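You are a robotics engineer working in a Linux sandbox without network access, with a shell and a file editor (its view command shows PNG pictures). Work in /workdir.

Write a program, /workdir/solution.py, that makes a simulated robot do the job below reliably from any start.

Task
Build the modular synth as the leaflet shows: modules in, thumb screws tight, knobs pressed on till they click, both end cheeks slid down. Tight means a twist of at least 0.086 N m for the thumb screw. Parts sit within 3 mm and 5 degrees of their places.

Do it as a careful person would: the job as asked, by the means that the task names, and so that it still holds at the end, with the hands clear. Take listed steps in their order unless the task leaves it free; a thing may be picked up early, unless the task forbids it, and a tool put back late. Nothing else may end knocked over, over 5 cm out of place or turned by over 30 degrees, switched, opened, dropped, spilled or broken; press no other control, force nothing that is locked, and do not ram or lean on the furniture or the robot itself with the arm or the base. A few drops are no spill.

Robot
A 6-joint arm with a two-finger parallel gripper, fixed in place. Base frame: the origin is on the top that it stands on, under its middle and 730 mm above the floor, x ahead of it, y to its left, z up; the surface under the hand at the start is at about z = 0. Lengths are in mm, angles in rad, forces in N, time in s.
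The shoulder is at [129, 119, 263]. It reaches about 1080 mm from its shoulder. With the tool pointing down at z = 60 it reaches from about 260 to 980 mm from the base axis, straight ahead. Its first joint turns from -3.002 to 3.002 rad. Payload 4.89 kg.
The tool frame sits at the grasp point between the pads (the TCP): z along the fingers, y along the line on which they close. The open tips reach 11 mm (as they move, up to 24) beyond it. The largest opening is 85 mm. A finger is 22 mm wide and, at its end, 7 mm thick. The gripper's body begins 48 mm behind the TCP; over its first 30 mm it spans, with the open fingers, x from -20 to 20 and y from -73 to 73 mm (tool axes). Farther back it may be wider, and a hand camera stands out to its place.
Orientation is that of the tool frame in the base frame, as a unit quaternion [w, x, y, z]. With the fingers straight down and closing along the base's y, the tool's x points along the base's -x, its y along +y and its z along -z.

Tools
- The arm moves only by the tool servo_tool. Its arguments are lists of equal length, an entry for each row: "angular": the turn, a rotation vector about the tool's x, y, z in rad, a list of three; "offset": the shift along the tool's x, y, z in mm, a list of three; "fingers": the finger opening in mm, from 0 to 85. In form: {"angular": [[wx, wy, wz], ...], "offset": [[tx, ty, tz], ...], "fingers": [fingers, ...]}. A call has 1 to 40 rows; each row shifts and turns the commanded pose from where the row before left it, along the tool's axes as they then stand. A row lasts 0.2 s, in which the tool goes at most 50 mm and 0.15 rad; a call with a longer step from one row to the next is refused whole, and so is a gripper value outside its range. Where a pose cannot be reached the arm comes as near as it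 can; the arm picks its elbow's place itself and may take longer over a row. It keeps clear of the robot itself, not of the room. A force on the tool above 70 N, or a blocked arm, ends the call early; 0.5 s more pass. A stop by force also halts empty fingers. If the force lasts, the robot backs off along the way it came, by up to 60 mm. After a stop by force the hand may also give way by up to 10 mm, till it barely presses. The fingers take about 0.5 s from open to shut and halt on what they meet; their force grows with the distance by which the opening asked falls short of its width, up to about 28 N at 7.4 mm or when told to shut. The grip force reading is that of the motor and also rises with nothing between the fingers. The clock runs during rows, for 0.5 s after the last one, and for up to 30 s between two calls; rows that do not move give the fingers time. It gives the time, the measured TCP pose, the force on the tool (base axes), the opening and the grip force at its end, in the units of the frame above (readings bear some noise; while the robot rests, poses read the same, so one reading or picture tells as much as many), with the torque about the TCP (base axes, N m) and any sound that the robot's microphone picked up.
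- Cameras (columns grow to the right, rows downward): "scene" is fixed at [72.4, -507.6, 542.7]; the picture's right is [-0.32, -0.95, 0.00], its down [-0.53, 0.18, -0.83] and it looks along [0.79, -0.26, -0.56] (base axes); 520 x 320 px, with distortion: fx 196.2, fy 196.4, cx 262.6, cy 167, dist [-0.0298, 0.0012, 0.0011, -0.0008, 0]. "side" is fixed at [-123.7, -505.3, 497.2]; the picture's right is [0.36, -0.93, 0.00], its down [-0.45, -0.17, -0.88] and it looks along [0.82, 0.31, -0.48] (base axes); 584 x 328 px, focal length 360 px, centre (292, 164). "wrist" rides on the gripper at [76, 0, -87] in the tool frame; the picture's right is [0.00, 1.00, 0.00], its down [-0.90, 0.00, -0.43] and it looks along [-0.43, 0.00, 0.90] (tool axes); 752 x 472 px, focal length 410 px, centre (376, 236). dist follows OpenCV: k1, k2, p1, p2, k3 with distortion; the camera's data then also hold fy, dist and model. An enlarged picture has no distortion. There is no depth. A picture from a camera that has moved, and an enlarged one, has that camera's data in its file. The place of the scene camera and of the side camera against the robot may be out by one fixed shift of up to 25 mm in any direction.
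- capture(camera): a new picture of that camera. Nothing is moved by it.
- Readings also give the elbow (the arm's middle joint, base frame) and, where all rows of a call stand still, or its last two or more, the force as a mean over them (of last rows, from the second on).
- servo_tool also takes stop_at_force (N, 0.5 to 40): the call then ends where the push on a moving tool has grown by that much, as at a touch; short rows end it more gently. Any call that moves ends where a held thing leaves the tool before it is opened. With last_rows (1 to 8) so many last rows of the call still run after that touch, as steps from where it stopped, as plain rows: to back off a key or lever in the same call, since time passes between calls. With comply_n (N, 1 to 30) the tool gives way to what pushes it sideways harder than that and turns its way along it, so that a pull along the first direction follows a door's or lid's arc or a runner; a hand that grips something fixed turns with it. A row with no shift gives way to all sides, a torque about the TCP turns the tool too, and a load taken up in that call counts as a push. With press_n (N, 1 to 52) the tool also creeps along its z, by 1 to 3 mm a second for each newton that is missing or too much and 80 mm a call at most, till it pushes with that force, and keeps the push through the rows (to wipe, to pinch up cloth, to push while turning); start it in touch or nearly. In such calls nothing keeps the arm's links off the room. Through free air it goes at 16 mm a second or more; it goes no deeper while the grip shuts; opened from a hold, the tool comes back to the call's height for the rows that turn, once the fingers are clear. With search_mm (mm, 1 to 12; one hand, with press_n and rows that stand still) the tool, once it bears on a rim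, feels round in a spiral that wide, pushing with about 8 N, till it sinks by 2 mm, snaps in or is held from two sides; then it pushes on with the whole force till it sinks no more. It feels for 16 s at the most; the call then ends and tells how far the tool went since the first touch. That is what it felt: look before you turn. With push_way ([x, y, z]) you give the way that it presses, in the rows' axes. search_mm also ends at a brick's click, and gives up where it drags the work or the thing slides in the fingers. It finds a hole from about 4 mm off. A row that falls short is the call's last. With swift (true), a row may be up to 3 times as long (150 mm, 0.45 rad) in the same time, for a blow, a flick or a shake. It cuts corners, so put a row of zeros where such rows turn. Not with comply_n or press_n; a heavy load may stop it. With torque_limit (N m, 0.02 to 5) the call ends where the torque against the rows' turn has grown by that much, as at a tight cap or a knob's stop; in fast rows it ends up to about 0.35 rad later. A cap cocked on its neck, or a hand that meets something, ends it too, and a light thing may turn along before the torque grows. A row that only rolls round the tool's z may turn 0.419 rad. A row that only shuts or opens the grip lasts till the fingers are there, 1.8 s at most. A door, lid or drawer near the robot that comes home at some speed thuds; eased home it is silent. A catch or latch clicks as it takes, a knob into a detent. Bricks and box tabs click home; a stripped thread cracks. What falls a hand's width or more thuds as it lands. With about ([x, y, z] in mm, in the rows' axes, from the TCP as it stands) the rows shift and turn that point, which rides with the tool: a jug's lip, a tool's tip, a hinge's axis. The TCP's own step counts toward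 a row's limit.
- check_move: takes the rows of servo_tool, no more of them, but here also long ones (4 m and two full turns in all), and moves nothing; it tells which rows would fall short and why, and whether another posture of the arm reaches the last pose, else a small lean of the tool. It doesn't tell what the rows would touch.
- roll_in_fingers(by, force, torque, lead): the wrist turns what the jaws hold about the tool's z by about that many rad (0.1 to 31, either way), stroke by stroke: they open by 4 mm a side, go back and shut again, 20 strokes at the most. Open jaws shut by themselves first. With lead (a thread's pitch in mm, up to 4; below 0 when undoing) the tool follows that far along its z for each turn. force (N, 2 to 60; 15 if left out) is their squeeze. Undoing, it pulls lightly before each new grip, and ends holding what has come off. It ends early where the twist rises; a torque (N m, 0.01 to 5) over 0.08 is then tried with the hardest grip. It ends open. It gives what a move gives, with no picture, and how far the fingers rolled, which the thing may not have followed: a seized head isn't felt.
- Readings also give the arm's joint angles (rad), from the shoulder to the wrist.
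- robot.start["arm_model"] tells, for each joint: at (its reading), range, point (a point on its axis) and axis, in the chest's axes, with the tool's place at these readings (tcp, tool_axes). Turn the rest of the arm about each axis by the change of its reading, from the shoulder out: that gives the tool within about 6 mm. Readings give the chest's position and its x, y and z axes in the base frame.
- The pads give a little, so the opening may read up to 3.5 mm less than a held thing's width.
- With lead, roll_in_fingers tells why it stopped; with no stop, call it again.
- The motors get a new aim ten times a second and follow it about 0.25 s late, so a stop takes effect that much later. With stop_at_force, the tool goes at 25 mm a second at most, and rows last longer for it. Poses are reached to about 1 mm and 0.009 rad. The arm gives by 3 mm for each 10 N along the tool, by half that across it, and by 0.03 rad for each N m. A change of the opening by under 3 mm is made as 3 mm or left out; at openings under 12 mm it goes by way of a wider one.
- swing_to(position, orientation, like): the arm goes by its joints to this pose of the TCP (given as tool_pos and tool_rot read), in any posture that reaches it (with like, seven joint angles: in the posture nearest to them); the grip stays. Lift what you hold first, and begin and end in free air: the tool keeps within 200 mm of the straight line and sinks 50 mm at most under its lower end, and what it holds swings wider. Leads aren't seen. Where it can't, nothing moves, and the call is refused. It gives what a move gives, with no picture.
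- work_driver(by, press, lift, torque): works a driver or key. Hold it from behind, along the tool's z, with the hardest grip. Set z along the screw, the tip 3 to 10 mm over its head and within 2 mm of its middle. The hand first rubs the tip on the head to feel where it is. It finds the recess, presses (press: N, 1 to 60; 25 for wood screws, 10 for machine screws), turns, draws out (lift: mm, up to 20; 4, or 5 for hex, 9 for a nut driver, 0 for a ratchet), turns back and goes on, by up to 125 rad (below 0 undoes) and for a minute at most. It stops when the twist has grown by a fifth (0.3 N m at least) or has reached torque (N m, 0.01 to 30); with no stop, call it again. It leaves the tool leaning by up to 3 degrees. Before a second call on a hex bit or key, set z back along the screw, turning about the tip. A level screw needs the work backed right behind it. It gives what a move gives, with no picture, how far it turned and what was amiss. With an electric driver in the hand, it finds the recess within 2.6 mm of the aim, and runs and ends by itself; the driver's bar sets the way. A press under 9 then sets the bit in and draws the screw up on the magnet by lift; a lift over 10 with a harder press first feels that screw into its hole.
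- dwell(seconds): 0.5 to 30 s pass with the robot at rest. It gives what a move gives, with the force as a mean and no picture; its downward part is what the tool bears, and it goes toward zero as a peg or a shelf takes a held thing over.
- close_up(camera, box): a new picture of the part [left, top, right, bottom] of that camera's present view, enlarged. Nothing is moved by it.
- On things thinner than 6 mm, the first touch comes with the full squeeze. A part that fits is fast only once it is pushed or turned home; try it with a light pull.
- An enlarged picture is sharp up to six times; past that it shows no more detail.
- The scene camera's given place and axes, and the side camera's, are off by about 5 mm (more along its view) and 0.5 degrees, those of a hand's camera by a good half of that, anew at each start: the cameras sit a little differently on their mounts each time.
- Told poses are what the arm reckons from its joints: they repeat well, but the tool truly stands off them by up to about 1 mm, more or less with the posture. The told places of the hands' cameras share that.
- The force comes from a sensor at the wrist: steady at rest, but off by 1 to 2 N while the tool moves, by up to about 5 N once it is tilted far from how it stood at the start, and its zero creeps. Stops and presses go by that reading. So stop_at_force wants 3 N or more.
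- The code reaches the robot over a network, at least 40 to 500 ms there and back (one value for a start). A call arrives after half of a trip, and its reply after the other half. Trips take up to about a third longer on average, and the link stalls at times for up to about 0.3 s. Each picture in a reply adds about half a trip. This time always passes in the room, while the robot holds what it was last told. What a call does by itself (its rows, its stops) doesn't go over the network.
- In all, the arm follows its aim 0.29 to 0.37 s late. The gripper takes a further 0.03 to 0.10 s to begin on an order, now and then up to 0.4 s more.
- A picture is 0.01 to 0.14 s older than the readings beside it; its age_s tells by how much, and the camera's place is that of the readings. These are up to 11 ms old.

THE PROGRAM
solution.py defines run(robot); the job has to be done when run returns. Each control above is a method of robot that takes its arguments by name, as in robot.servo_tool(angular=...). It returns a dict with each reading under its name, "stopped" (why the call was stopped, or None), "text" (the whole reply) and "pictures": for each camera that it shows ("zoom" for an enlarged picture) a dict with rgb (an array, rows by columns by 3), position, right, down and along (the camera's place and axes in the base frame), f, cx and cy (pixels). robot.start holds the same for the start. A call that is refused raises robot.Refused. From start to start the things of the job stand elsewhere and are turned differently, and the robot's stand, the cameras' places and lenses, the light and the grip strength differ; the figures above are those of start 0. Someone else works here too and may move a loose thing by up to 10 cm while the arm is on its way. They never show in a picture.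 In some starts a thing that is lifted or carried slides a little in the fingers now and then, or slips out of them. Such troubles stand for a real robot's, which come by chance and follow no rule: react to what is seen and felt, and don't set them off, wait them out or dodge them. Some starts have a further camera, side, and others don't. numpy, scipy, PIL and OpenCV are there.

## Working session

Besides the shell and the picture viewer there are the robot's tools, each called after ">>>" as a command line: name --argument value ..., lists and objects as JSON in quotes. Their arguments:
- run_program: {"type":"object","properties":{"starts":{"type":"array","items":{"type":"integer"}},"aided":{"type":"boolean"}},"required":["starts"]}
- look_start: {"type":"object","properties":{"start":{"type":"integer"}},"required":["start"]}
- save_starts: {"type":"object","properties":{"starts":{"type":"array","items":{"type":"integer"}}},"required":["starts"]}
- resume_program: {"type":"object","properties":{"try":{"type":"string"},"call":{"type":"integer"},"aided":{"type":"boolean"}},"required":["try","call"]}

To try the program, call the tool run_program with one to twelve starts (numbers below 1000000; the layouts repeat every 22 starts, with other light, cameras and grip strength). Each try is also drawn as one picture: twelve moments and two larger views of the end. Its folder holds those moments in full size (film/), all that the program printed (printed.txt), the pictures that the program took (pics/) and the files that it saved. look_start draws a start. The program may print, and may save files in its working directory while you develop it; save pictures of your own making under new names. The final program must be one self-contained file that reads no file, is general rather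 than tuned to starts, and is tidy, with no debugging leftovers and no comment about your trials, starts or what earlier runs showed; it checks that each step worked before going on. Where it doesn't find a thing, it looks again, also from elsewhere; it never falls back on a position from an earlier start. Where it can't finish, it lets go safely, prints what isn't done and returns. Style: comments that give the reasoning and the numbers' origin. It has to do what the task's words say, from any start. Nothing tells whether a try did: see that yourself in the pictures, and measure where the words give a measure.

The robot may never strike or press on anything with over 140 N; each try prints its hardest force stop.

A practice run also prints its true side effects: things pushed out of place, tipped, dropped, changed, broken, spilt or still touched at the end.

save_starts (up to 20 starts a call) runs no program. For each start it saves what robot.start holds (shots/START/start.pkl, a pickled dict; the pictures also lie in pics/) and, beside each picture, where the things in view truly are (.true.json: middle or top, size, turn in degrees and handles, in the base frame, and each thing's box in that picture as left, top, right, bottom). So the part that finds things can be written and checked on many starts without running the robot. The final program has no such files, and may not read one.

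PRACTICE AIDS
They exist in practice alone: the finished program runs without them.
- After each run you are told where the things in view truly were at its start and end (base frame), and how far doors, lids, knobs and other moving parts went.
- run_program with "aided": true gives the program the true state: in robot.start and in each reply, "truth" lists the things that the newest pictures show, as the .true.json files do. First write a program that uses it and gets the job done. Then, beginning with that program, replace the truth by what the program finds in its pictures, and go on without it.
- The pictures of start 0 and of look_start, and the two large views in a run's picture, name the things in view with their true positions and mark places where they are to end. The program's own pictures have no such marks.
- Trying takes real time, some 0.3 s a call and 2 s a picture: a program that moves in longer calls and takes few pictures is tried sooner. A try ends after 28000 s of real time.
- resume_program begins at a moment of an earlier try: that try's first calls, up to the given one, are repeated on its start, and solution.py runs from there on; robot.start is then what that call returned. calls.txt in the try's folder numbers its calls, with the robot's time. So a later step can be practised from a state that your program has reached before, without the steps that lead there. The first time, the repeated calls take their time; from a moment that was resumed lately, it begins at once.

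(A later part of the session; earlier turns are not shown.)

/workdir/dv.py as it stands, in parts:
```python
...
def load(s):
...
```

View /workdir/runs/034_start217/film.png

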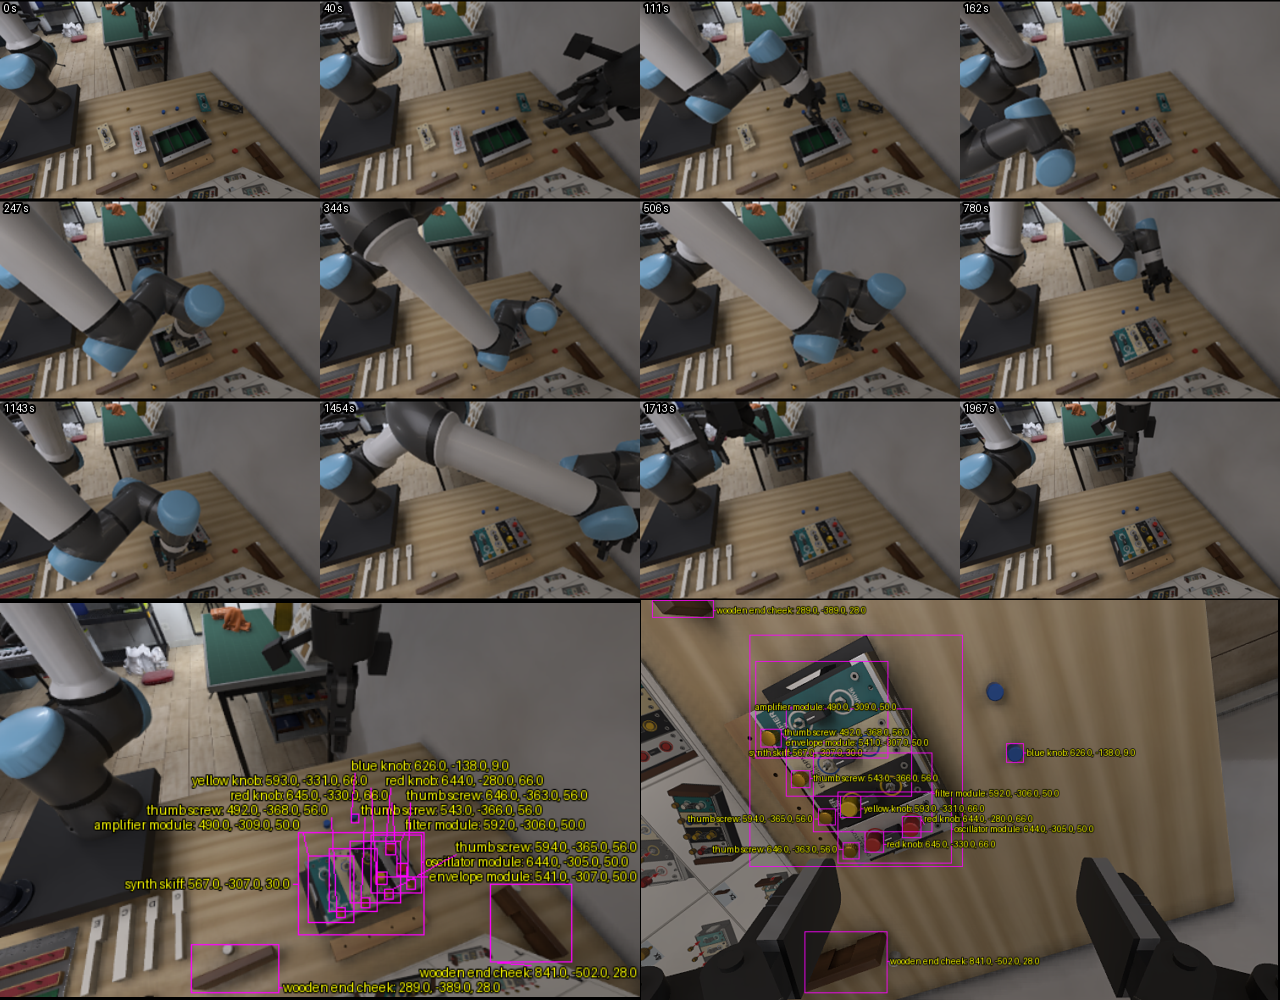

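View /workdir/v/ends034.png

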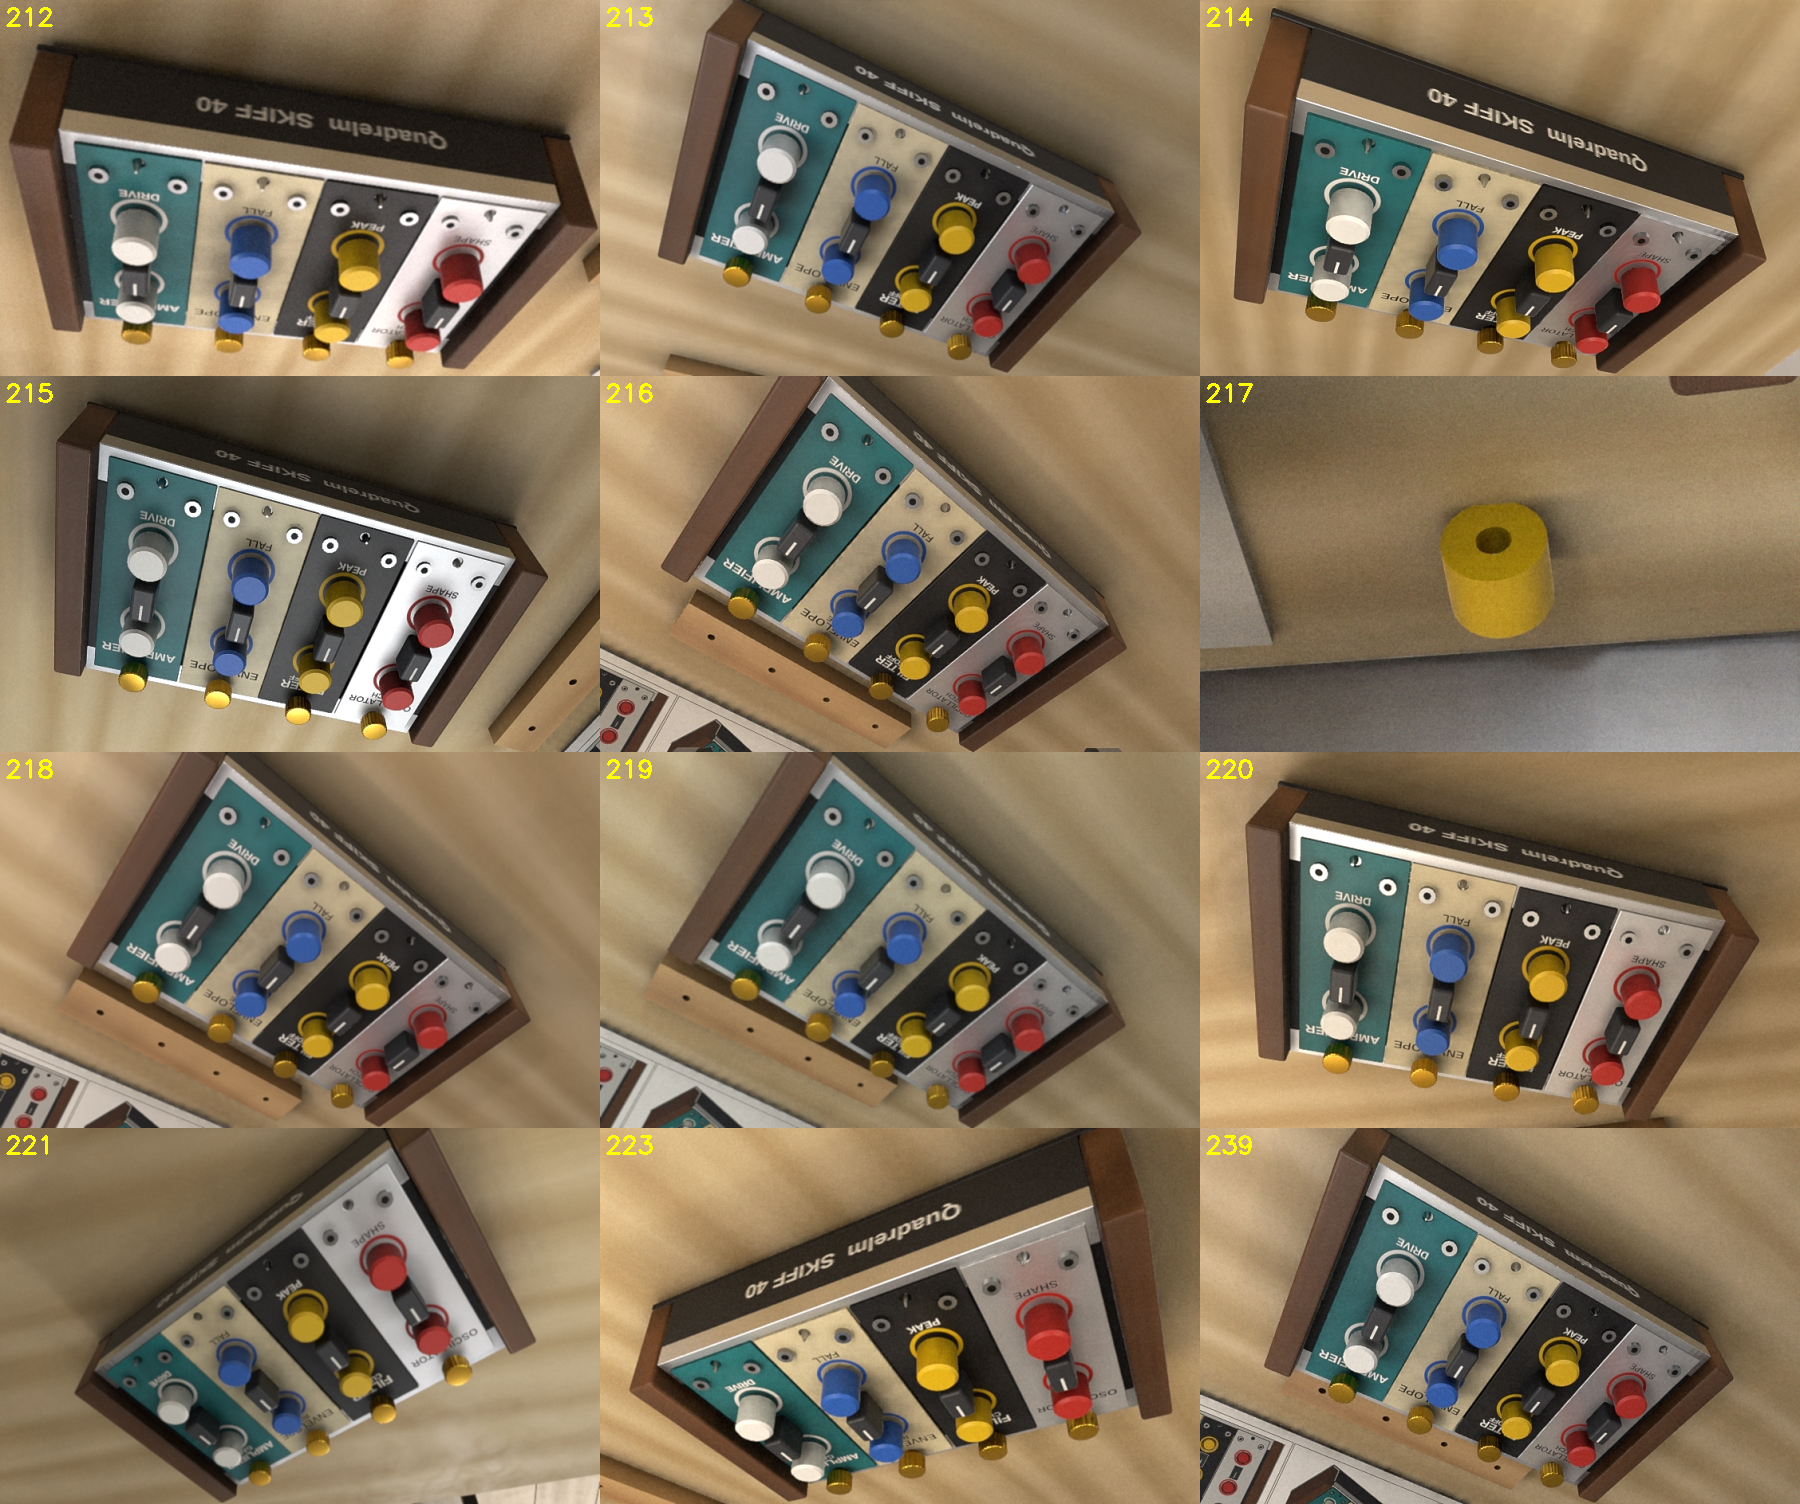

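```bash
cd /workdir && sed -n 365,392p runs/034_start217/calls.txt | tr '\n' ';'; echo; cat ev.py | head -30; ls runs/034_start217/pics | sed -n 200,250p | tr '\n' ' '; for p in 405 407 409; do cat runs/034_start217/pics/${p}_zoom.json | tr -d ' \n'; echo; done; grep -l . runs/*start{19,41,63,85,107,129}/printed.txt | while read f; do echo "== $f"; grep -i yellow $f | head -5; done
```

```text
365 1407.8 s servo_tool;366 1411.5 s servo_tool;367 1415.5 s servo_tool;368 1415.7 s capture;369 1417.7 s servo_tool;370 1417.8 s capture;371 1419.9 s servo_tool;372 1420.0 s capture;373 1422.0 s servo_tool;374 1422.2 s capture;375 1425.2 s servo_tool;376 1425.3 s capture;377 1428.5 s servo_tool;378 1428.6 s capture;379 1430.7 s servo_tool;380 1430.8 s capture;381 1432.9 s servo_tool;382 1433.0 s capture;383 1436.9 s servo_tool;384 1437.0 s capture;385 1454.1 s servo_tool;386 1454.2 s close_up;387 1456.2 s servo_tool;388 1456.4 s close_up;389 1463.0 s servo_tool;390 1467.6 s servo_tool;391 1467.7 s capture;392 1469.8 s servo_tool;
"""ev.py run pics(a,b,c-d) [cols] [cell height] [crop]"""
from dv import *
R=Run(sys.argv[1]); pics=[i for p in sys.argv[2].split(',') for i in (range(int(p.split('-')[0]),int(p.split('-')[-1])+1))]
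n=int(sys.argv[3]) if len(sys.argv)>3 else 4; h=int(sys.argv[4]) if len(sys.argv)>4 else 280; crop=len(sys.argv)<=5
best={}
for w,r,th,P,O in R.events(pics=pics):
    for p in P[-2:]:
        k=(p.index,w)
        if k not in best or w!='inspect' or r>best[k][0]: best[k]=(r,label(overlay(p,[th],O,crop=crop),f'p{p.index} {w[:12]} {th.name[:6]} {r:.2f}',h))
sheet([best[k][1] for k in sorted(best)],n,int(h*1.5),h)
365_zoom.png 367_zoom.json 367_zoom.png 370_zoom.json 370_zoom.png 374_zoom.json 374_zoom.png 380_zoom.json 380_zoom.png 382_zoom.json 382_zoom.png 384_zoom.json 384_zoom.png 389_zoom.json 389_zoom.png 391_zoom.json 391_zoom.png 394_zoom.json 394_zoom.png 398_zoom.json 398_zoom.png 405_zoom.json 405_zoom.png 407_zoom.json 407_zoom.png 409_zoom.json 409_zoom.png 417_wrist.json 417_wrist.png 419_wrist.json 419_wrist.png 421_wrist.json 421_wrist.png 423_wrist.json 423_wrist.png 425_wrist.json 425_wrist.png 427_wrist.json 427_wrist.png 429_wrist.json 429_wrist.png 431_wrist.json 431_wrist.png 433_wrist.json 433_wrist.png 436_zoom.json 436_zoom.png 438_zoom.json 438_zoom.png 441_wrist.json 441_wrist.png {"position":[425.5,-237.8,223.8],"right":[0.4904,0.8716,0.0009],"down":[0.4339,-0.245,0.867],"along":[0.7558,-0.4247,-0.4982],"f":848.9,"cx":290.1,"cy":488.6,"age_s":0.029}
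{"position":[802.7,-378.7,166.5],"right":[0.9985,-0.0558,-0.0027],"down":[-0.0258,-0.5033,0.8637],"along":[-0.0496,-0.8623,-0.504],"f":2218.5,"cx":373.3,"cy":590.4,"age_s":0.03}
{"position":[732.2,-516.4,203.4],"right":[-0.0016,0.9332,-0.3594],"down":[0.9431,0.1209,0.3099],"along":[0.3327,-0.3384,-0.8802],"f":2267.4,"cx":193.5,"cy":338.3,"age_s":0.024}
== runs/022_start19/printed.txt
front yellow knob: no yellow knob was found that the hand can get at
== runs/024_start41/printed.txt
== runs/029_start63/printed.txt
== runs/031_start85/printed.txt
front yellow knob: a move was stopped: stopped in row 2: the force on the tool passed its limit at 70 N (the readings are from after the stop); the commanded pose is now the measured one
front yellow knob: no yellow knob was found that the hand can get at
front yellow knob: the fingers closed to 0 mm on the yellow knob, not 19
front yellow knob: no yellow knob was found that the hand can get at
front yellow knob: no yellow knob was found that the hand can get at
== runs/032_start85/printed.txt
== runs/032_start107/printed.txt
== runs/032_start129/printed.txt
```

```bash
cd /workdir && cat > /tmp/m.py <<'E'
import cv2,numpy as np,glob
d='runs/034_start217/pics/'
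tiles=[]
for n in ['405_zoom','407_zoom','409_zoom','417_wrist','425_wrist','436_zoom']:
    im=cv2.imread(d+n+'.png'); im=np.clip(im*(110/im.mean()),0,255).astype(np.uint8); im=cv2.resize(im,(600,376)); cv2.putText(im,n,(5,25),0,0.8,(0,255,255),2); tiles.append(im)
cv2.imwrite('v/a.png',np.vstack([np.hstack(tiles[i:i+3]) for i in range(0,6,3)]))
E
./py /tmp/m.py
```

```text
(no output)
```

View /workdir/v/a.png

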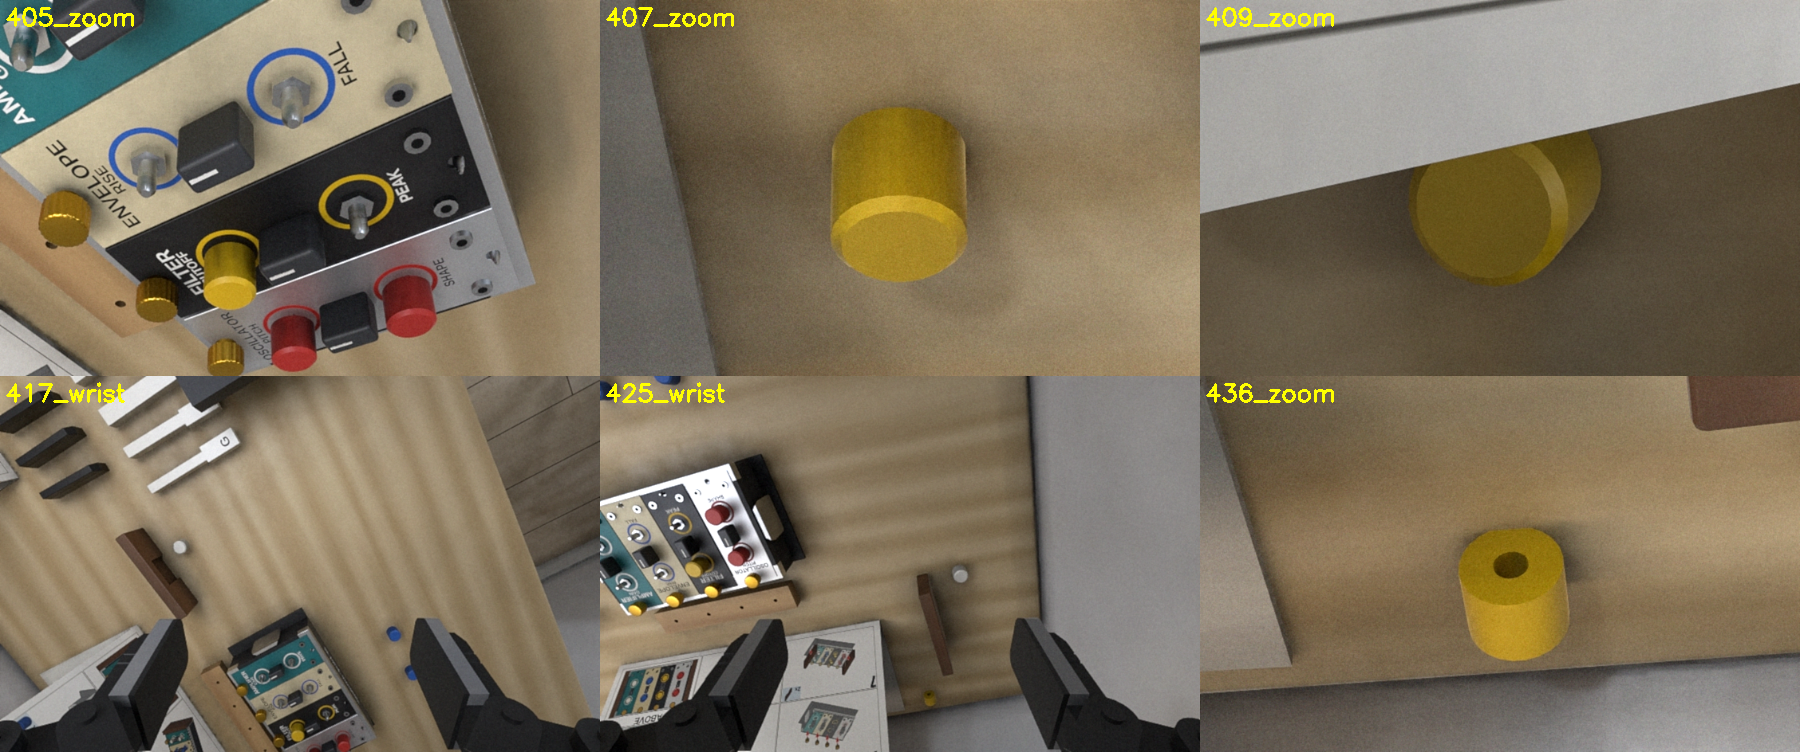

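```bash
cd /workdir && sed -n 350,368p runs/034_start217/calls.txt; ls runs/032_start85 | grep state | tr '\n' ' '; for r in 032_start85 032_start107 032_start129; do echo == $r; grep -n -i "yellow" runs/$r/log.txt | cut -c1-220 | head -30; done; cat rs.py
```

```text
350 1365.1 s close_up
351 1369.7 s servo_tool
352 1371.7 s servo_tool
353 1374.8 s servo_tool
354 1376.3 s servo_tool
355 1379.4 s servo_tool
356 1379.6 s close_up
357 1382.9 s servo_tool
358 1383.0 s close_up
359 1395.7 s servo_tool
360 1395.8 s close_up
361 1400.5 s servo_tool
362 1402.1 s servo_tool
363 1403.7 s servo_tool
364 1406.2 s servo_tool
365 1407.8 s servo_tool
366 1411.5 s servo_tool
367 1415.5 s servo_tool
368 1415.7 s capture
state_0000_build.pkl state_0049_build.pkl state_0067_build.pkl state_0085_build.pkl state_0103_build.pkl state_0180_build.pkl state_0255_build.pkl state_0282_build.pkl state_0315_build.pkl state_0339_build.pkl state_0363_build.pkl state_0387_build.pkl state_0423_build.pkl state_0447_build.pkl state_0471_build.pkl state_0495_build.pkl state_0519_build.pkl state_0539_build.pkl == 032_start85
22:  31 p15      48    loose oscillator[389, -244] red knob[772, -430] cheek[841, -502] white knob[888, -441] blue knob[625, -139] yellow knob[392, -357] red knob[285, -440] envelope[256, -185] cheek[289, -390] blue knob
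212: 105 p40     241     best_of 0.23 yellow knob
213: 105 p40     241     best_of 0.23 yellow knob
214: 105 p40     241     best_of 0.25 yellow knob
217: 105 p40     241     best_of 0.25 yellow knob
218: 105 p40     241     best_of 0.23 yellow knob
219: 105 p40     241     best_of 0.25 yellow knob
239: 116 p42     273     best_of 0.18 yellow knob
240: 116 p42     273     best_of 0.18 yellow knob
241: 116 p42     273     best_of 0.20 yellow knob
244: 116 p42     273     best_of 0.19 yellow knob
245: 116 p42     273     best_of 0.18 yellow knob
246: 116 p42     273     best_of 0.20 yellow knob
271: 142 p53     322    loose white knob[888, -441] red knob[772, -430] cheek[841, -502] red knob[285, -439] yellow knob[392, -357] blue knob[548, -136] cheek[289, -390] blue knob[625, -139] screw[371, -59] white knob[27
277: 144 p54     343     best_of 0.16 yellow knob
278: 144 p54     343     best_of 0.22 yellow knob
279: 144 p54     343     best_of 0.18 yellow knob
282: 144 p54     343     best_of 0.16 yellow knob
283: 144 p54     343     best_of 0.21 yellow knob
284: 144 p54     343     best_of 0.15 yellow knob
304: 155 p56     376     best_of 0.20 yellow knob
305: 155 p56     376     best_of 0.21 yellow knob
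306: 155 p56     376     best_of 0.17 yellow knob
309: 155 p56     376     best_of 0.18 yellow knob
310: 155 p56     376     best_of 0.21 yellow knob
311: 155 p56     376     best_of 0.17 yellow knob
376: 182 p63     588     best_of 0.16 yellow knob
377: 182 p63     588     best_of 0.22 yellow knob
378: 182 p63     588     best_of 0.18 yellow knob
381: 182 p63     588     best_of 0.11 yellow knob
== 032_start107
22:  31 p15      45    loose cheek[841, -502] oscillator[389, -243] red knob[772, -429] red knob[285, -438] white knob[889, -441] blue knob[626, -138] yellow knob[393, -356] blue knob[549, -135] filter[895, -230] screw[3
212: 105 p40     232     best_of 0.18 yellow knob
213: 105 p40     232     best_of 0.14 yellow knob
214: 105 p40     232     best_of 0.18 yellow knob
217: 105 p40     232     best_of 0.19 yellow knob
218: 105 p40     232     best_of 0.13 yellow knob
219: 105 p40     232     best_of 0.18 yellow knob
239: 116 p42     264     best_of 0.21 yellow knob
240: 116 p42     264     best_of 0.18 yellow knob
241: 116 p42     264     best_of 0.18 yellow knob
244: 116 p42     264     best_of 0.21 yellow knob
245: 116 p42     264     best_of 0.15 yellow knob
246: 116 p42     264     best_of 0.14 yellow knob
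311: 143 p49     466     best_of 0.23 yellow knob
312: 143 p49     466     best_of 0.23 yellow knob
313: 143 p49     466     best_of 0.19 yellow knob
316: 143 p49     466     best_of 0.22 yellow knob
317: 143 p49     466     best_of 0.16 yellow knob
318: 143 p49     466     best_of 0.22 yellow knob
338: 154 p51     494     best_of 0.16 yellow knob
339: 154 p51     494     best_of 0.16 yellow knob
340: 154 p51     494     best_of 0.18 yellow knob
343: 154 p51     494     best_of 0.19 yellow knob
344: 154 p51     494     best_of 0.15 yellow knob
345: 154 p51     494     best_of 0.15 yellow knob
422: 187 p59     706     best_of 0.16 yellow knob
423: 187 p59     706     best_of 0.14 yellow knob
424: 187 p59     706     best_of 0.18 yellow knob
427: 187 p59     706     best_of 0.15 yellow knob
428: 187 p59     706     best_of 0.14 yellow knob
== 032_start129
22:  31 p15      46    loose oscillator[389, -243] red knob[773, -430] cheek[842, -502] white knob[889, -441] red knob[285, -439] yellow knob[393, -357] blue knob[626, -139] blue knob[549, -136] yellow knob[793, -572] ch
212: 105 p40     237     best_of 0.22 yellow knob
213: 105 p40     237     best_of 0.16 yellow knob
214: 105 p40     237     best_of 0.17 yellow knob
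217: 105 p40     237     best_of 0.22 yellow knob
218: 105 p40     237     best_of 0.18 yellow knob
219: 105 p40     237     best_of 0.16 yellow knob
239: 116 p42     272     best_of 0.18 yellow knob
240: 116 p42     272     best_of 0.21 yellow knob
241: 116 p42     272     best_of 0.19 yellow knob
244: 116 p42     272     best_of 0.14 yellow knob
245: 116 p42     272     best_of 0.18 yellow knob
246: 116 p42     272     best_of 0.21 yellow knob
434: 216 p66     432    loose cheek[842, -502] red knob[773, -430] yellow knob[393, -357] red knob[285, -439] screw[779, -352] white knob[889, -441] yellow knob[793, -572] blue knob[626, -139] blue knob[549, -136] cheek[
447: 222 p67     466     best_of 0.17 yellow knob
448: 222 p67     466     best_of 0.19 yellow knob
449: 222 p67     466     best_of 0.14 yellow knob
452: 222 p67     466     best_of 0.16 yellow knob
453: 222 p67     466     best_of 0.20 yellow knob
454: 222 p67     466     best_of 0.15 yellow knob
591: 285 p80     721     best_of 0.15 yellow knob
592: 285 p80     721     best_of 0.18 yellow knob
593: 285 p80     721     best_of 0.16 yellow knob
596: 285 p80     721     best_of 0.10 yellow knob
597: 285 p80     721     best_of 0.19 yellow knob
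598: 285 p80     721     best_of 0.16 yellow knob
618: 296 p82     757     best_of 0.17 yellow knob
619: 296 p82     757     best_of 0.22 yellow knob
620: 296 p82     757     best_of 0.16 yellow knob
623: 296 p82     757     best_of 0.14 yellow knob
"""restore a Builder offline from a state file"""
from dv import *
import zlib,types
def dec(o,b):
    if isinstance(o,tuple) and o[0]=='T': return Thing(o[1],SHP.get(o[2],SKIFF),o[3])
    if isinstance(o,tuple) and o[0]=='S': return b.seats[o[1]]
    if isinstance(o,list): return [dec(x,b) for x in o]
    return o
def restore(path):
    s=pickle.loads(zlib.decompress(open(path,'rb').read())); b=Builder.__new__(Builder); b.seats=list_seats()
    k=Kinematics.__new__(Kinematics); k.__dict__.update(s['kin']); w=b.world=World(k)
    w.room=Room.__new__(Room); w.room.__dict__.update({k:dec(v,b) for k,v in s['room'].items()})
    for k,v in s['offsets']: w.offsets[dec(k,b)]=v
    for k,v in s['world'].items(): setattr(w,k,dec(v,b))
    b.lens=Lens(); b.lens.__dict__.update(s['lens']); return b
```

```bash
cd /workdir && for r in 032_start85 032_start107 032_start129; do echo == $r; n=$(grep -n "build.*front yellow" runs/$r/log.txt | head -1 | cut -d: -f1); sed -n "$n,$((n+50))p" runs/$r/log.txt | grep -v best_of | cut -c1-210 | head -26; done; echo; grep -n close_up runs/034_start239/calls.txt | wc -l
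```

```text
== 032_start85
 387 p120   1538  build front yellow knob
 387 p120   1538   fetch front yellow knob
 387 p120   1538    inspect <yellow knob [ 792.3 -572.4    8.5] yaw 0.0>
 388 p120   1543     ~servo n18 f -> [794.9, -533.1, 155.4] w85.1 F[0.7, -0.8, -0.3] 
 389 p121   1543     support 0.85 in inspect
 389 p121   1543     either_end 0.74 <yellow knob [ 792.3 -572.1    8.5] yaw 0.0> stage 0
 389 p121   1543     -> True <yellow knob [ 792.3 -572.1    8.5] yaw 0.0> TRUE [793.0, -572.0, 9.0] yaw 7.0 tilt 0
 389 p121   1543    bring_nearer <yellow knob [ 792.3 -572.1    8.5] yaw 0.0>
 389 p121   1543     take <yellow knob [ 792.3 -572.1    8.5] yaw 0.0> grasp(tilt 22 w19 o35 askew True)
 390 p121   1555      ~servo n17 f -> [799.5, -550.0, 114.9] w35.2 F[0.1, -0.9, 0.0] 
 391 p122   1555      merit 0.56 in take
 392 p122   1560      ~servo n19 f4.0 -> [794.6, -564.8, 32.0] w35.2 F[0.5, -0.6, 0.0] 
 393 p122   1562      ~servo n4 f4.0 -> [794.6, -564.1, 29.4] w35.2 F[2.0, -0.4, 2.2] 
 394 p122   1564      ~servo n3 f -> [795.3, -563.6, 30.5] w20.0 F[0.3, 0.6, 5.2] 
 395 p122   1566      ~servo n9 f -> [794.3, -565.7, 112.5] w19.1 F[0.2, -1.0, -0.1] 
 395 p122   1566     put_down .
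 396 p122   1570      ~servo n14 f -> [822.0, -199.7, 58.6] w18.7 F[1.1, 0.4, 0.8] 
 397 p122   1574      ~servo n18 f4.0 -> [822.5, -200.2, 32.7] w18.7 F[0.6, 0.0, 1.0] stopped in row 16: the force on the tool changed by as much as was ask
 397 p122   1574      let_go
 398 p122   1575       ~servo n3 f -> [822.5, -200.2, 32.7] w27.5 F[0.5, 0.1, 0.5] 
 399 p122   1578       ~servo n7 f -> [821.7, -200.0, 102.7] w27.5 F[0.4, -0.3, 0.5] 
 399 p122   1578    inspect <yellow knob [ 820.  -200.     8.5] yaw 166.3>
 400 p122   1581     ~servo n11 f -> [760.0, -255.5, 138.1] w85.1 F[0.3, 1.5, 0.9] 
 401 p123   1581     support 0.84 in inspect
 401 p123   1581     either_end 0.75 <yellow knob [ 818.5 -200.1    8.5] yaw 0.0> stage 0
 401 p123   1581     -> True <yellow knob [ 818.5 -200.1    8.5] yaw 0.0> TRUE [820.0, -200.0, 9.0] yaw 1.0 tilt 0
== 032_start107
 322 p95    1274  build front yellow knob
 322 p95    1274   fetch front yellow knob
 322 p95    1274    inspect <yellow knob [ 792.4 -571.9    8.5] yaw 0.0>
 323 p95    1278     ~servo n13 f -> [794.2, -532.7, 155.1] w85.2 F[-0.6, 0.5, 0.4] 
 324 p96    1278     support 0.84 in inspect
 324 p96    1278     either_end 0.71 <yellow knob [ 792.7 -572.1    8.5] yaw 0.0> stage 0
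 324 p96    1278     -> True <yellow knob [ 792.7 -572.1    8.5] yaw 0.0> TRUE [793.0, -572.0, 9.0] yaw 7.0 tilt 0
 324 p96    1278    bring_nearer <yellow knob [ 792.7 -572.1    8.5] yaw 0.0>
 324 p96    1278     take <yellow knob [ 792.7 -572.1    8.5] yaw 0.0> grasp(tilt 22 w19 o35 askew True)
 325 p96    1291      ~servo n17 f -> [798.6, -550.0, 115.1] w35.3 F[-0.4, 0.6, 0.7] 
 326 p97    1291      merit 0.63 in take
 327 p97    1295      ~servo n19 f4.0 -> [793.0, -565.5, 31.8] w35.3 F[0.4, 0.7, 0.3] 
 328 p97    1297      ~servo n4 f4.0 -> [794.4, -565.4, 30.4] w35.5 F[-0.4, 0.5, 1.0] stopped in row 4: the force on the tool changed by as much as was aske
 329 p97    1298      ~servo n3 f -> [794.8, -565.4, 31.4] w19.9 F[0.1, 0.3, 3.3] 
 330 p97    1301      ~servo n9 f -> [794.6, -565.8, 114.5] w19.7 F[0.1, 0.6, -0.5] 
 330 p97    1301     put_down .
 331 p97    1304      ~servo n13 f -> [842.2, -220.9, 58.2] w19.7 F[0.3, 0.5, 0.1] 
 332 p97    1308      ~servo n18 f4.0 -> [842.5, -220.8, 34.8] w19.7 F[0.2, 0.6, 1.2] stopped in row 15: the force on the tool changed by as much as was ask
 332 p97    1308      let_go
 333 p97    1310       ~servo n3 f -> [842.5, -220.8, 34.8] w26.9 F[0.2, 0.4, 0.4] 
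 334 p97    1312       ~servo n7 f -> [842.4, -220.6, 105.0] w26.9 F[-0.1, 0.5, 0.1] 
 334 p97    1312    inspect <yellow knob [ 840.  -220.     8.5] yaw 165.3>
 335 p97    1313     ~servo n3 f -> [852.9, -223.4, 160.8] w85.2 F[0.2, 0.4, 0.1] 
 336 p98    1313     support 0.81 in inspect
 336 p98    1313     either_end 0.73 <yellow knob [ 841.3 -216.6    8.5] yaw 0.0> stage 0
 336 p98    1313     -> True <yellow knob [ 841.3 -216.6    8.5] yaw 0.0> TRUE [841.0, -217.0, 9.0] yaw -4.0 tilt 0
== 032_start129
 746 p187   2098  build front yellow knob
 746 p187   2098   fetch front yellow knob
 746 p187   2098    inspect <yellow knob [ 392.6 -357.2    8.5] yaw 0.0>
 747 p187   2101     ~servo n7 f -> [468.2, -325.0, 137.9] w85.1 F[-0.4, -0.9, 0.7] 
 748 p188   2101     support 0.85 in inspect
 748 p188   2101     either_end 0.78 <yellow knob [ 392.4 -357.8    8.5] yaw 0.0> stage 0
 748 p188   2101     -> True <yellow knob [ 392.4 -357.8    8.5] yaw 0.0> TRUE [393.0, -357.0, 9.0] yaw -142.0 tilt 0
 748 p188   2101    take <yellow knob [ 392.4 -357.8    8.5] yaw 0.0> grasp(tilt 0 w19 o35 askew False)
 749 p188   2107     ~servo n13 f -> [392.6, -357.1, 113.5] w34.8 F[-0.4, -0.3, -0.2] 
 750 p189   2107     merit 0.76 in take
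 751 p189   2112     ~servo n19 f4.0 -> [393.3, -357.7, 28.7] w34.8 F[0.0, -0.1, 0.6] 
 752 p189   2113     ~servo n3 f -> [393.3, -357.7, 28.6] w18.7 F[-0.1, 0.1, 0.4] 
 753 p189   2116     ~servo n9 f -> [393.4, -357.5, 111.9] w18.7 F[-0.4, -0.5, -0.6] 
 753 p189   2116   insert front yellow knob
 754 p189   2118    ~servo n8 f -> [592.0, -281.7, 137.3] w18.7 F[-0.4, -0.3, 0.6] 
 754 p189   2118    measure_skiff front yellow knob
 755 p190   2118     measure_held .
 755 p190   2118      fit_held 0.89 moved 1.1 0.5deg
 755 p190   2118      held [-0.3  0.3 28.8] [-0.009, -0.0, -1.0] <yellow knob [ 592.3 -282.1  117. ] yaw 16.9> TRUE [592.0, -281.0, 117.0] yaw -124.0 tilt 0
 755 p190   2118     refit front yellow knob .
 755 p190   2118      support 0.80 in refit
 755 p190   2118      skiff <skiff [ 567.1 -307.6   26.3] yaw -178.2> seat <yellow knob [ 592.1 -281.8   66.2] yaw -178.1>
 755 p190   2118    lower front yellow knob .
 756 p190   2121     ~servo n5 f8.0 -> [591.5, -281.9, 103.4] w18.7 F[-0.6, -0.6, -0.1] 
 756 p190   2121     measure_skiff front yellow knob
 757 p191   2121      measure_held .

149
```

```bash
cd /workdir && cat > /tmp/m.py <<'E'
import cv2,numpy as np,glob,sys,json
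d=sys.argv[1]+'/pics/'; lo,hi=int(sys.argv[2]),int(sys.argv[3]); cols=int(sys.argv[4]); w=1800//cols; h=w*472//752
tiles=[]
for f in sorted(glob.glob(d+'*zoom.png')):
    n=int(f.split('/')[-1].split('_')[0])
    if not lo<=n<=hi: continue
    im=cv2.imread(f); im=np.clip(im*(110/im.mean()),0,255).astype(np.uint8); im=cv2.resize(im,(w,h),interpolation=cv2.INTER_AREA); j=json.load(open(f[:-3]+'json'))
    cv2.putText(im,f"{n} {np.round(j['position']).astype(int).tolist()}",(3,16),0,0.5,(0,255,255),1); tiles.append(im)
while len(tiles)%cols: tiles.append(tiles[0]*0)
print(len(tiles))
cv2.imwrite('v/a.png',np.vstack([np.hstack(tiles[i:i+cols]) for i in range(0,len(tiles),cols)]))
E
ls runs/034_start218/pics | grep png | tr '\n' ' '; grep -n roll_in runs/034_start218/calls.txt
```

```text
000_scene.png 000_side.png 000_wrist.png 003_wrist.png 006_wrist.png 008_wrist.png 010_wrist.png 013_wrist.png 015_wrist.png 018_wrist.png 020_wrist.png 022_wrist.png 025_wrist.png 028_zoom.png 030_zoom.png 033_zoom.png 035_zoom.png 038_zoom.png 041_zoom.png 043_zoom.png 050_zoom.png 052_zoom.png 056_zoom.png 061_zoom.png 063_zoom.png 066_zoom.png 074_wrist.png 076_wrist.png 078_wrist.png 080_wrist.png 083_wrist.png 085_wrist.png 087_wrist.png 090_wrist.png 092_wrist.png 094_wrist.png 097_zoom.png 099_zoom.png 105_zoom.png 107_zoom.png 111_zoom.png 115_zoom.png 117_zoom.png 120_zoom.png 125_zoom.png 128_zoom.png 131_zoom.png 136_zoom.png 138_zoom.png 140_zoom.png 146_zoom.png 148_zoom.png 152_zoom.png 156_zoom.png 158_zoom.png 161_zoom.png 166_zoom.png 170_zoom.png 176_zoom.png 179_zoom.png 189_zoom.png 191_zoom.png 193_zoom.png 203_zoom.png 205_zoom.png 210_zoom.png 214_zoom.png 220_zoom.png 222_zoom.png 231_zoom.png 233_zoom.png 236_zoom.png 246_zoom.png 248_zoom.png 254_zoom.png 257_zoom.png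 263_zoom.png 265_zoom.png 274_zoom.png 276_zoom.png 278_zoom.png 285_wrist.png 287_wrist.png 289_wrist.png 291_wrist.png 293_wrist.png 295_wrist.png 297_wrist.png 299_wrist.png 301_wrist.png 304_zoom.png 307_wrist.png 309_wrist.png 311_wrist.png 313_wrist.png 315_wrist.png 317_wrist.png 319_wrist.png 321_wrist.png 323_wrist.png 325_wrist.png 327_zoom.png 331_zoom.png 334_wrist.png 336_wrist.png 338_wrist.png 340_wrist.png 342_wrist.png 344_wrist.png 346_wrist.png 348_wrist.png 350_wrist.png 352_wrist.png 354_zoom.png 357_zoom.png 360_wrist.png 362_wrist.png 364_wrist.png 366_wrist.png 368_wrist.png 370_wrist.png 372_wrist.png 374_wrist.png 376_wrist.png 378_wrist.png 380_zoom.png 383_zoom.png 386_wrist.png 388_wrist.png 390_wrist.png 392_wrist.png 394_wrist.png 396_wrist.png 398_wrist.png 400_wrist.png 402_wrist.png 404_zoom.png 406_zoom.png 413_wrist.png 415_wrist.png 417_wrist.png 419_wrist.png 421_wrist.png 423_wrist.png 425_wrist.png 427_wrist.png 429_wrist.png 431_wrist.png 433_zoom.png 435_zoom.png 442_wrist.png 444_wrist.png 446_wrist.png 448_wrist.png 450_wrist.png 452_wrist.png 454_wrist.png 456_wrist.png 458_wrist.png 460_wrist.png 462_zoom.png 464_zoom.png 474_zoom.png 476_zoom.png 485_zoom.png 488_wrist.png 490_wrist.png 492_wrist.png 494_wrist.png 497_wrist.png 499_wrist.png 501_wrist.png 503_wrist.png 505_wrist.png 507_wrist.png 509_zoom.png 512_wrist.png 514_wrist.png 516_wrist.png 518_wrist.png 520_wrist.png 522_wrist.png 524_wrist.png 526_wrist.png 528_wrist.png 531_zoom.png 533_zoom.png 539_zoom.png 542_zoom.png 548_zoom.png 550_zoom.png 559_zoom.png 561_zoom.png 563_zoom.png 568_zoom.png 570_zoom.png 573_zoom.png 577_zoom.png 583_zoom.png 585_zoom.png 587_zoom.png 592_zoom.png 594_zoom.png 597_zoom.png 601_zoom.png 608_zoom.png 610_zoom.png 612_zoom.png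 617_zoom.png 619_zoom.png 622_zoom.png 626_zoom.png 632_zoom.png 634_zoom.png 636_zoom.png 641_zoom.png 643_zoom.png 646_zoom.png 650_zoom.png 657_zoom.png 659_zoom.png 661_zoom.png 666_zoom.png 668_zoom.png 671_zoom.png 675_zoom.png 681_zoom.png 683_zoom.png 685_zoom.png 690_zoom.png 692_zoom.png 695_zoom.png 699_zoom.png 706_zoom.png 708_zoom.png 710_zoom.png 715_zoom.png 717_zoom.png 720_zoom.png 724_zoom.png 730_zoom.png 732_zoom.png 734_zoom.png 739_zoom.png 741_zoom.png 744_zoom.png 748_zoom.png 754_zoom.png 757_zoom.png 759_zoom.png 761_zoom.png 766_zoom.png 768_zoom.png 771_zoom.png 775_zoom.png 777_zoom.png 779_zoom.png 781_zoom.png 786_zoom.png 788_zoom.png 791_zoom.png 795_zoom.png 797_zoom.png 799_zoom.png 153:153 419.3 s roll_in_fingers
154:154 487.9 s roll_in_fingers
155:155 509.7 s roll_in_fingers
191:191 657.2 s roll_in_fingers
192:192 726.0 s roll_in_fingers
193:193 748.9 s roll_in_fingers
230:230 907.0 s roll_in_fingers
231:231 966.1 s roll_in_fingers
232:232 998.8 s roll_in_fingers
503:503 1768.2 s roll_in_fingers
504:504 1837.6 s roll_in_fingers
505:505 1858.3 s roll_in_fingers
```

```bash
cd /workdir && ./py /tmp/m.py runs/034_start218 274 550 5
```

```text
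30
```

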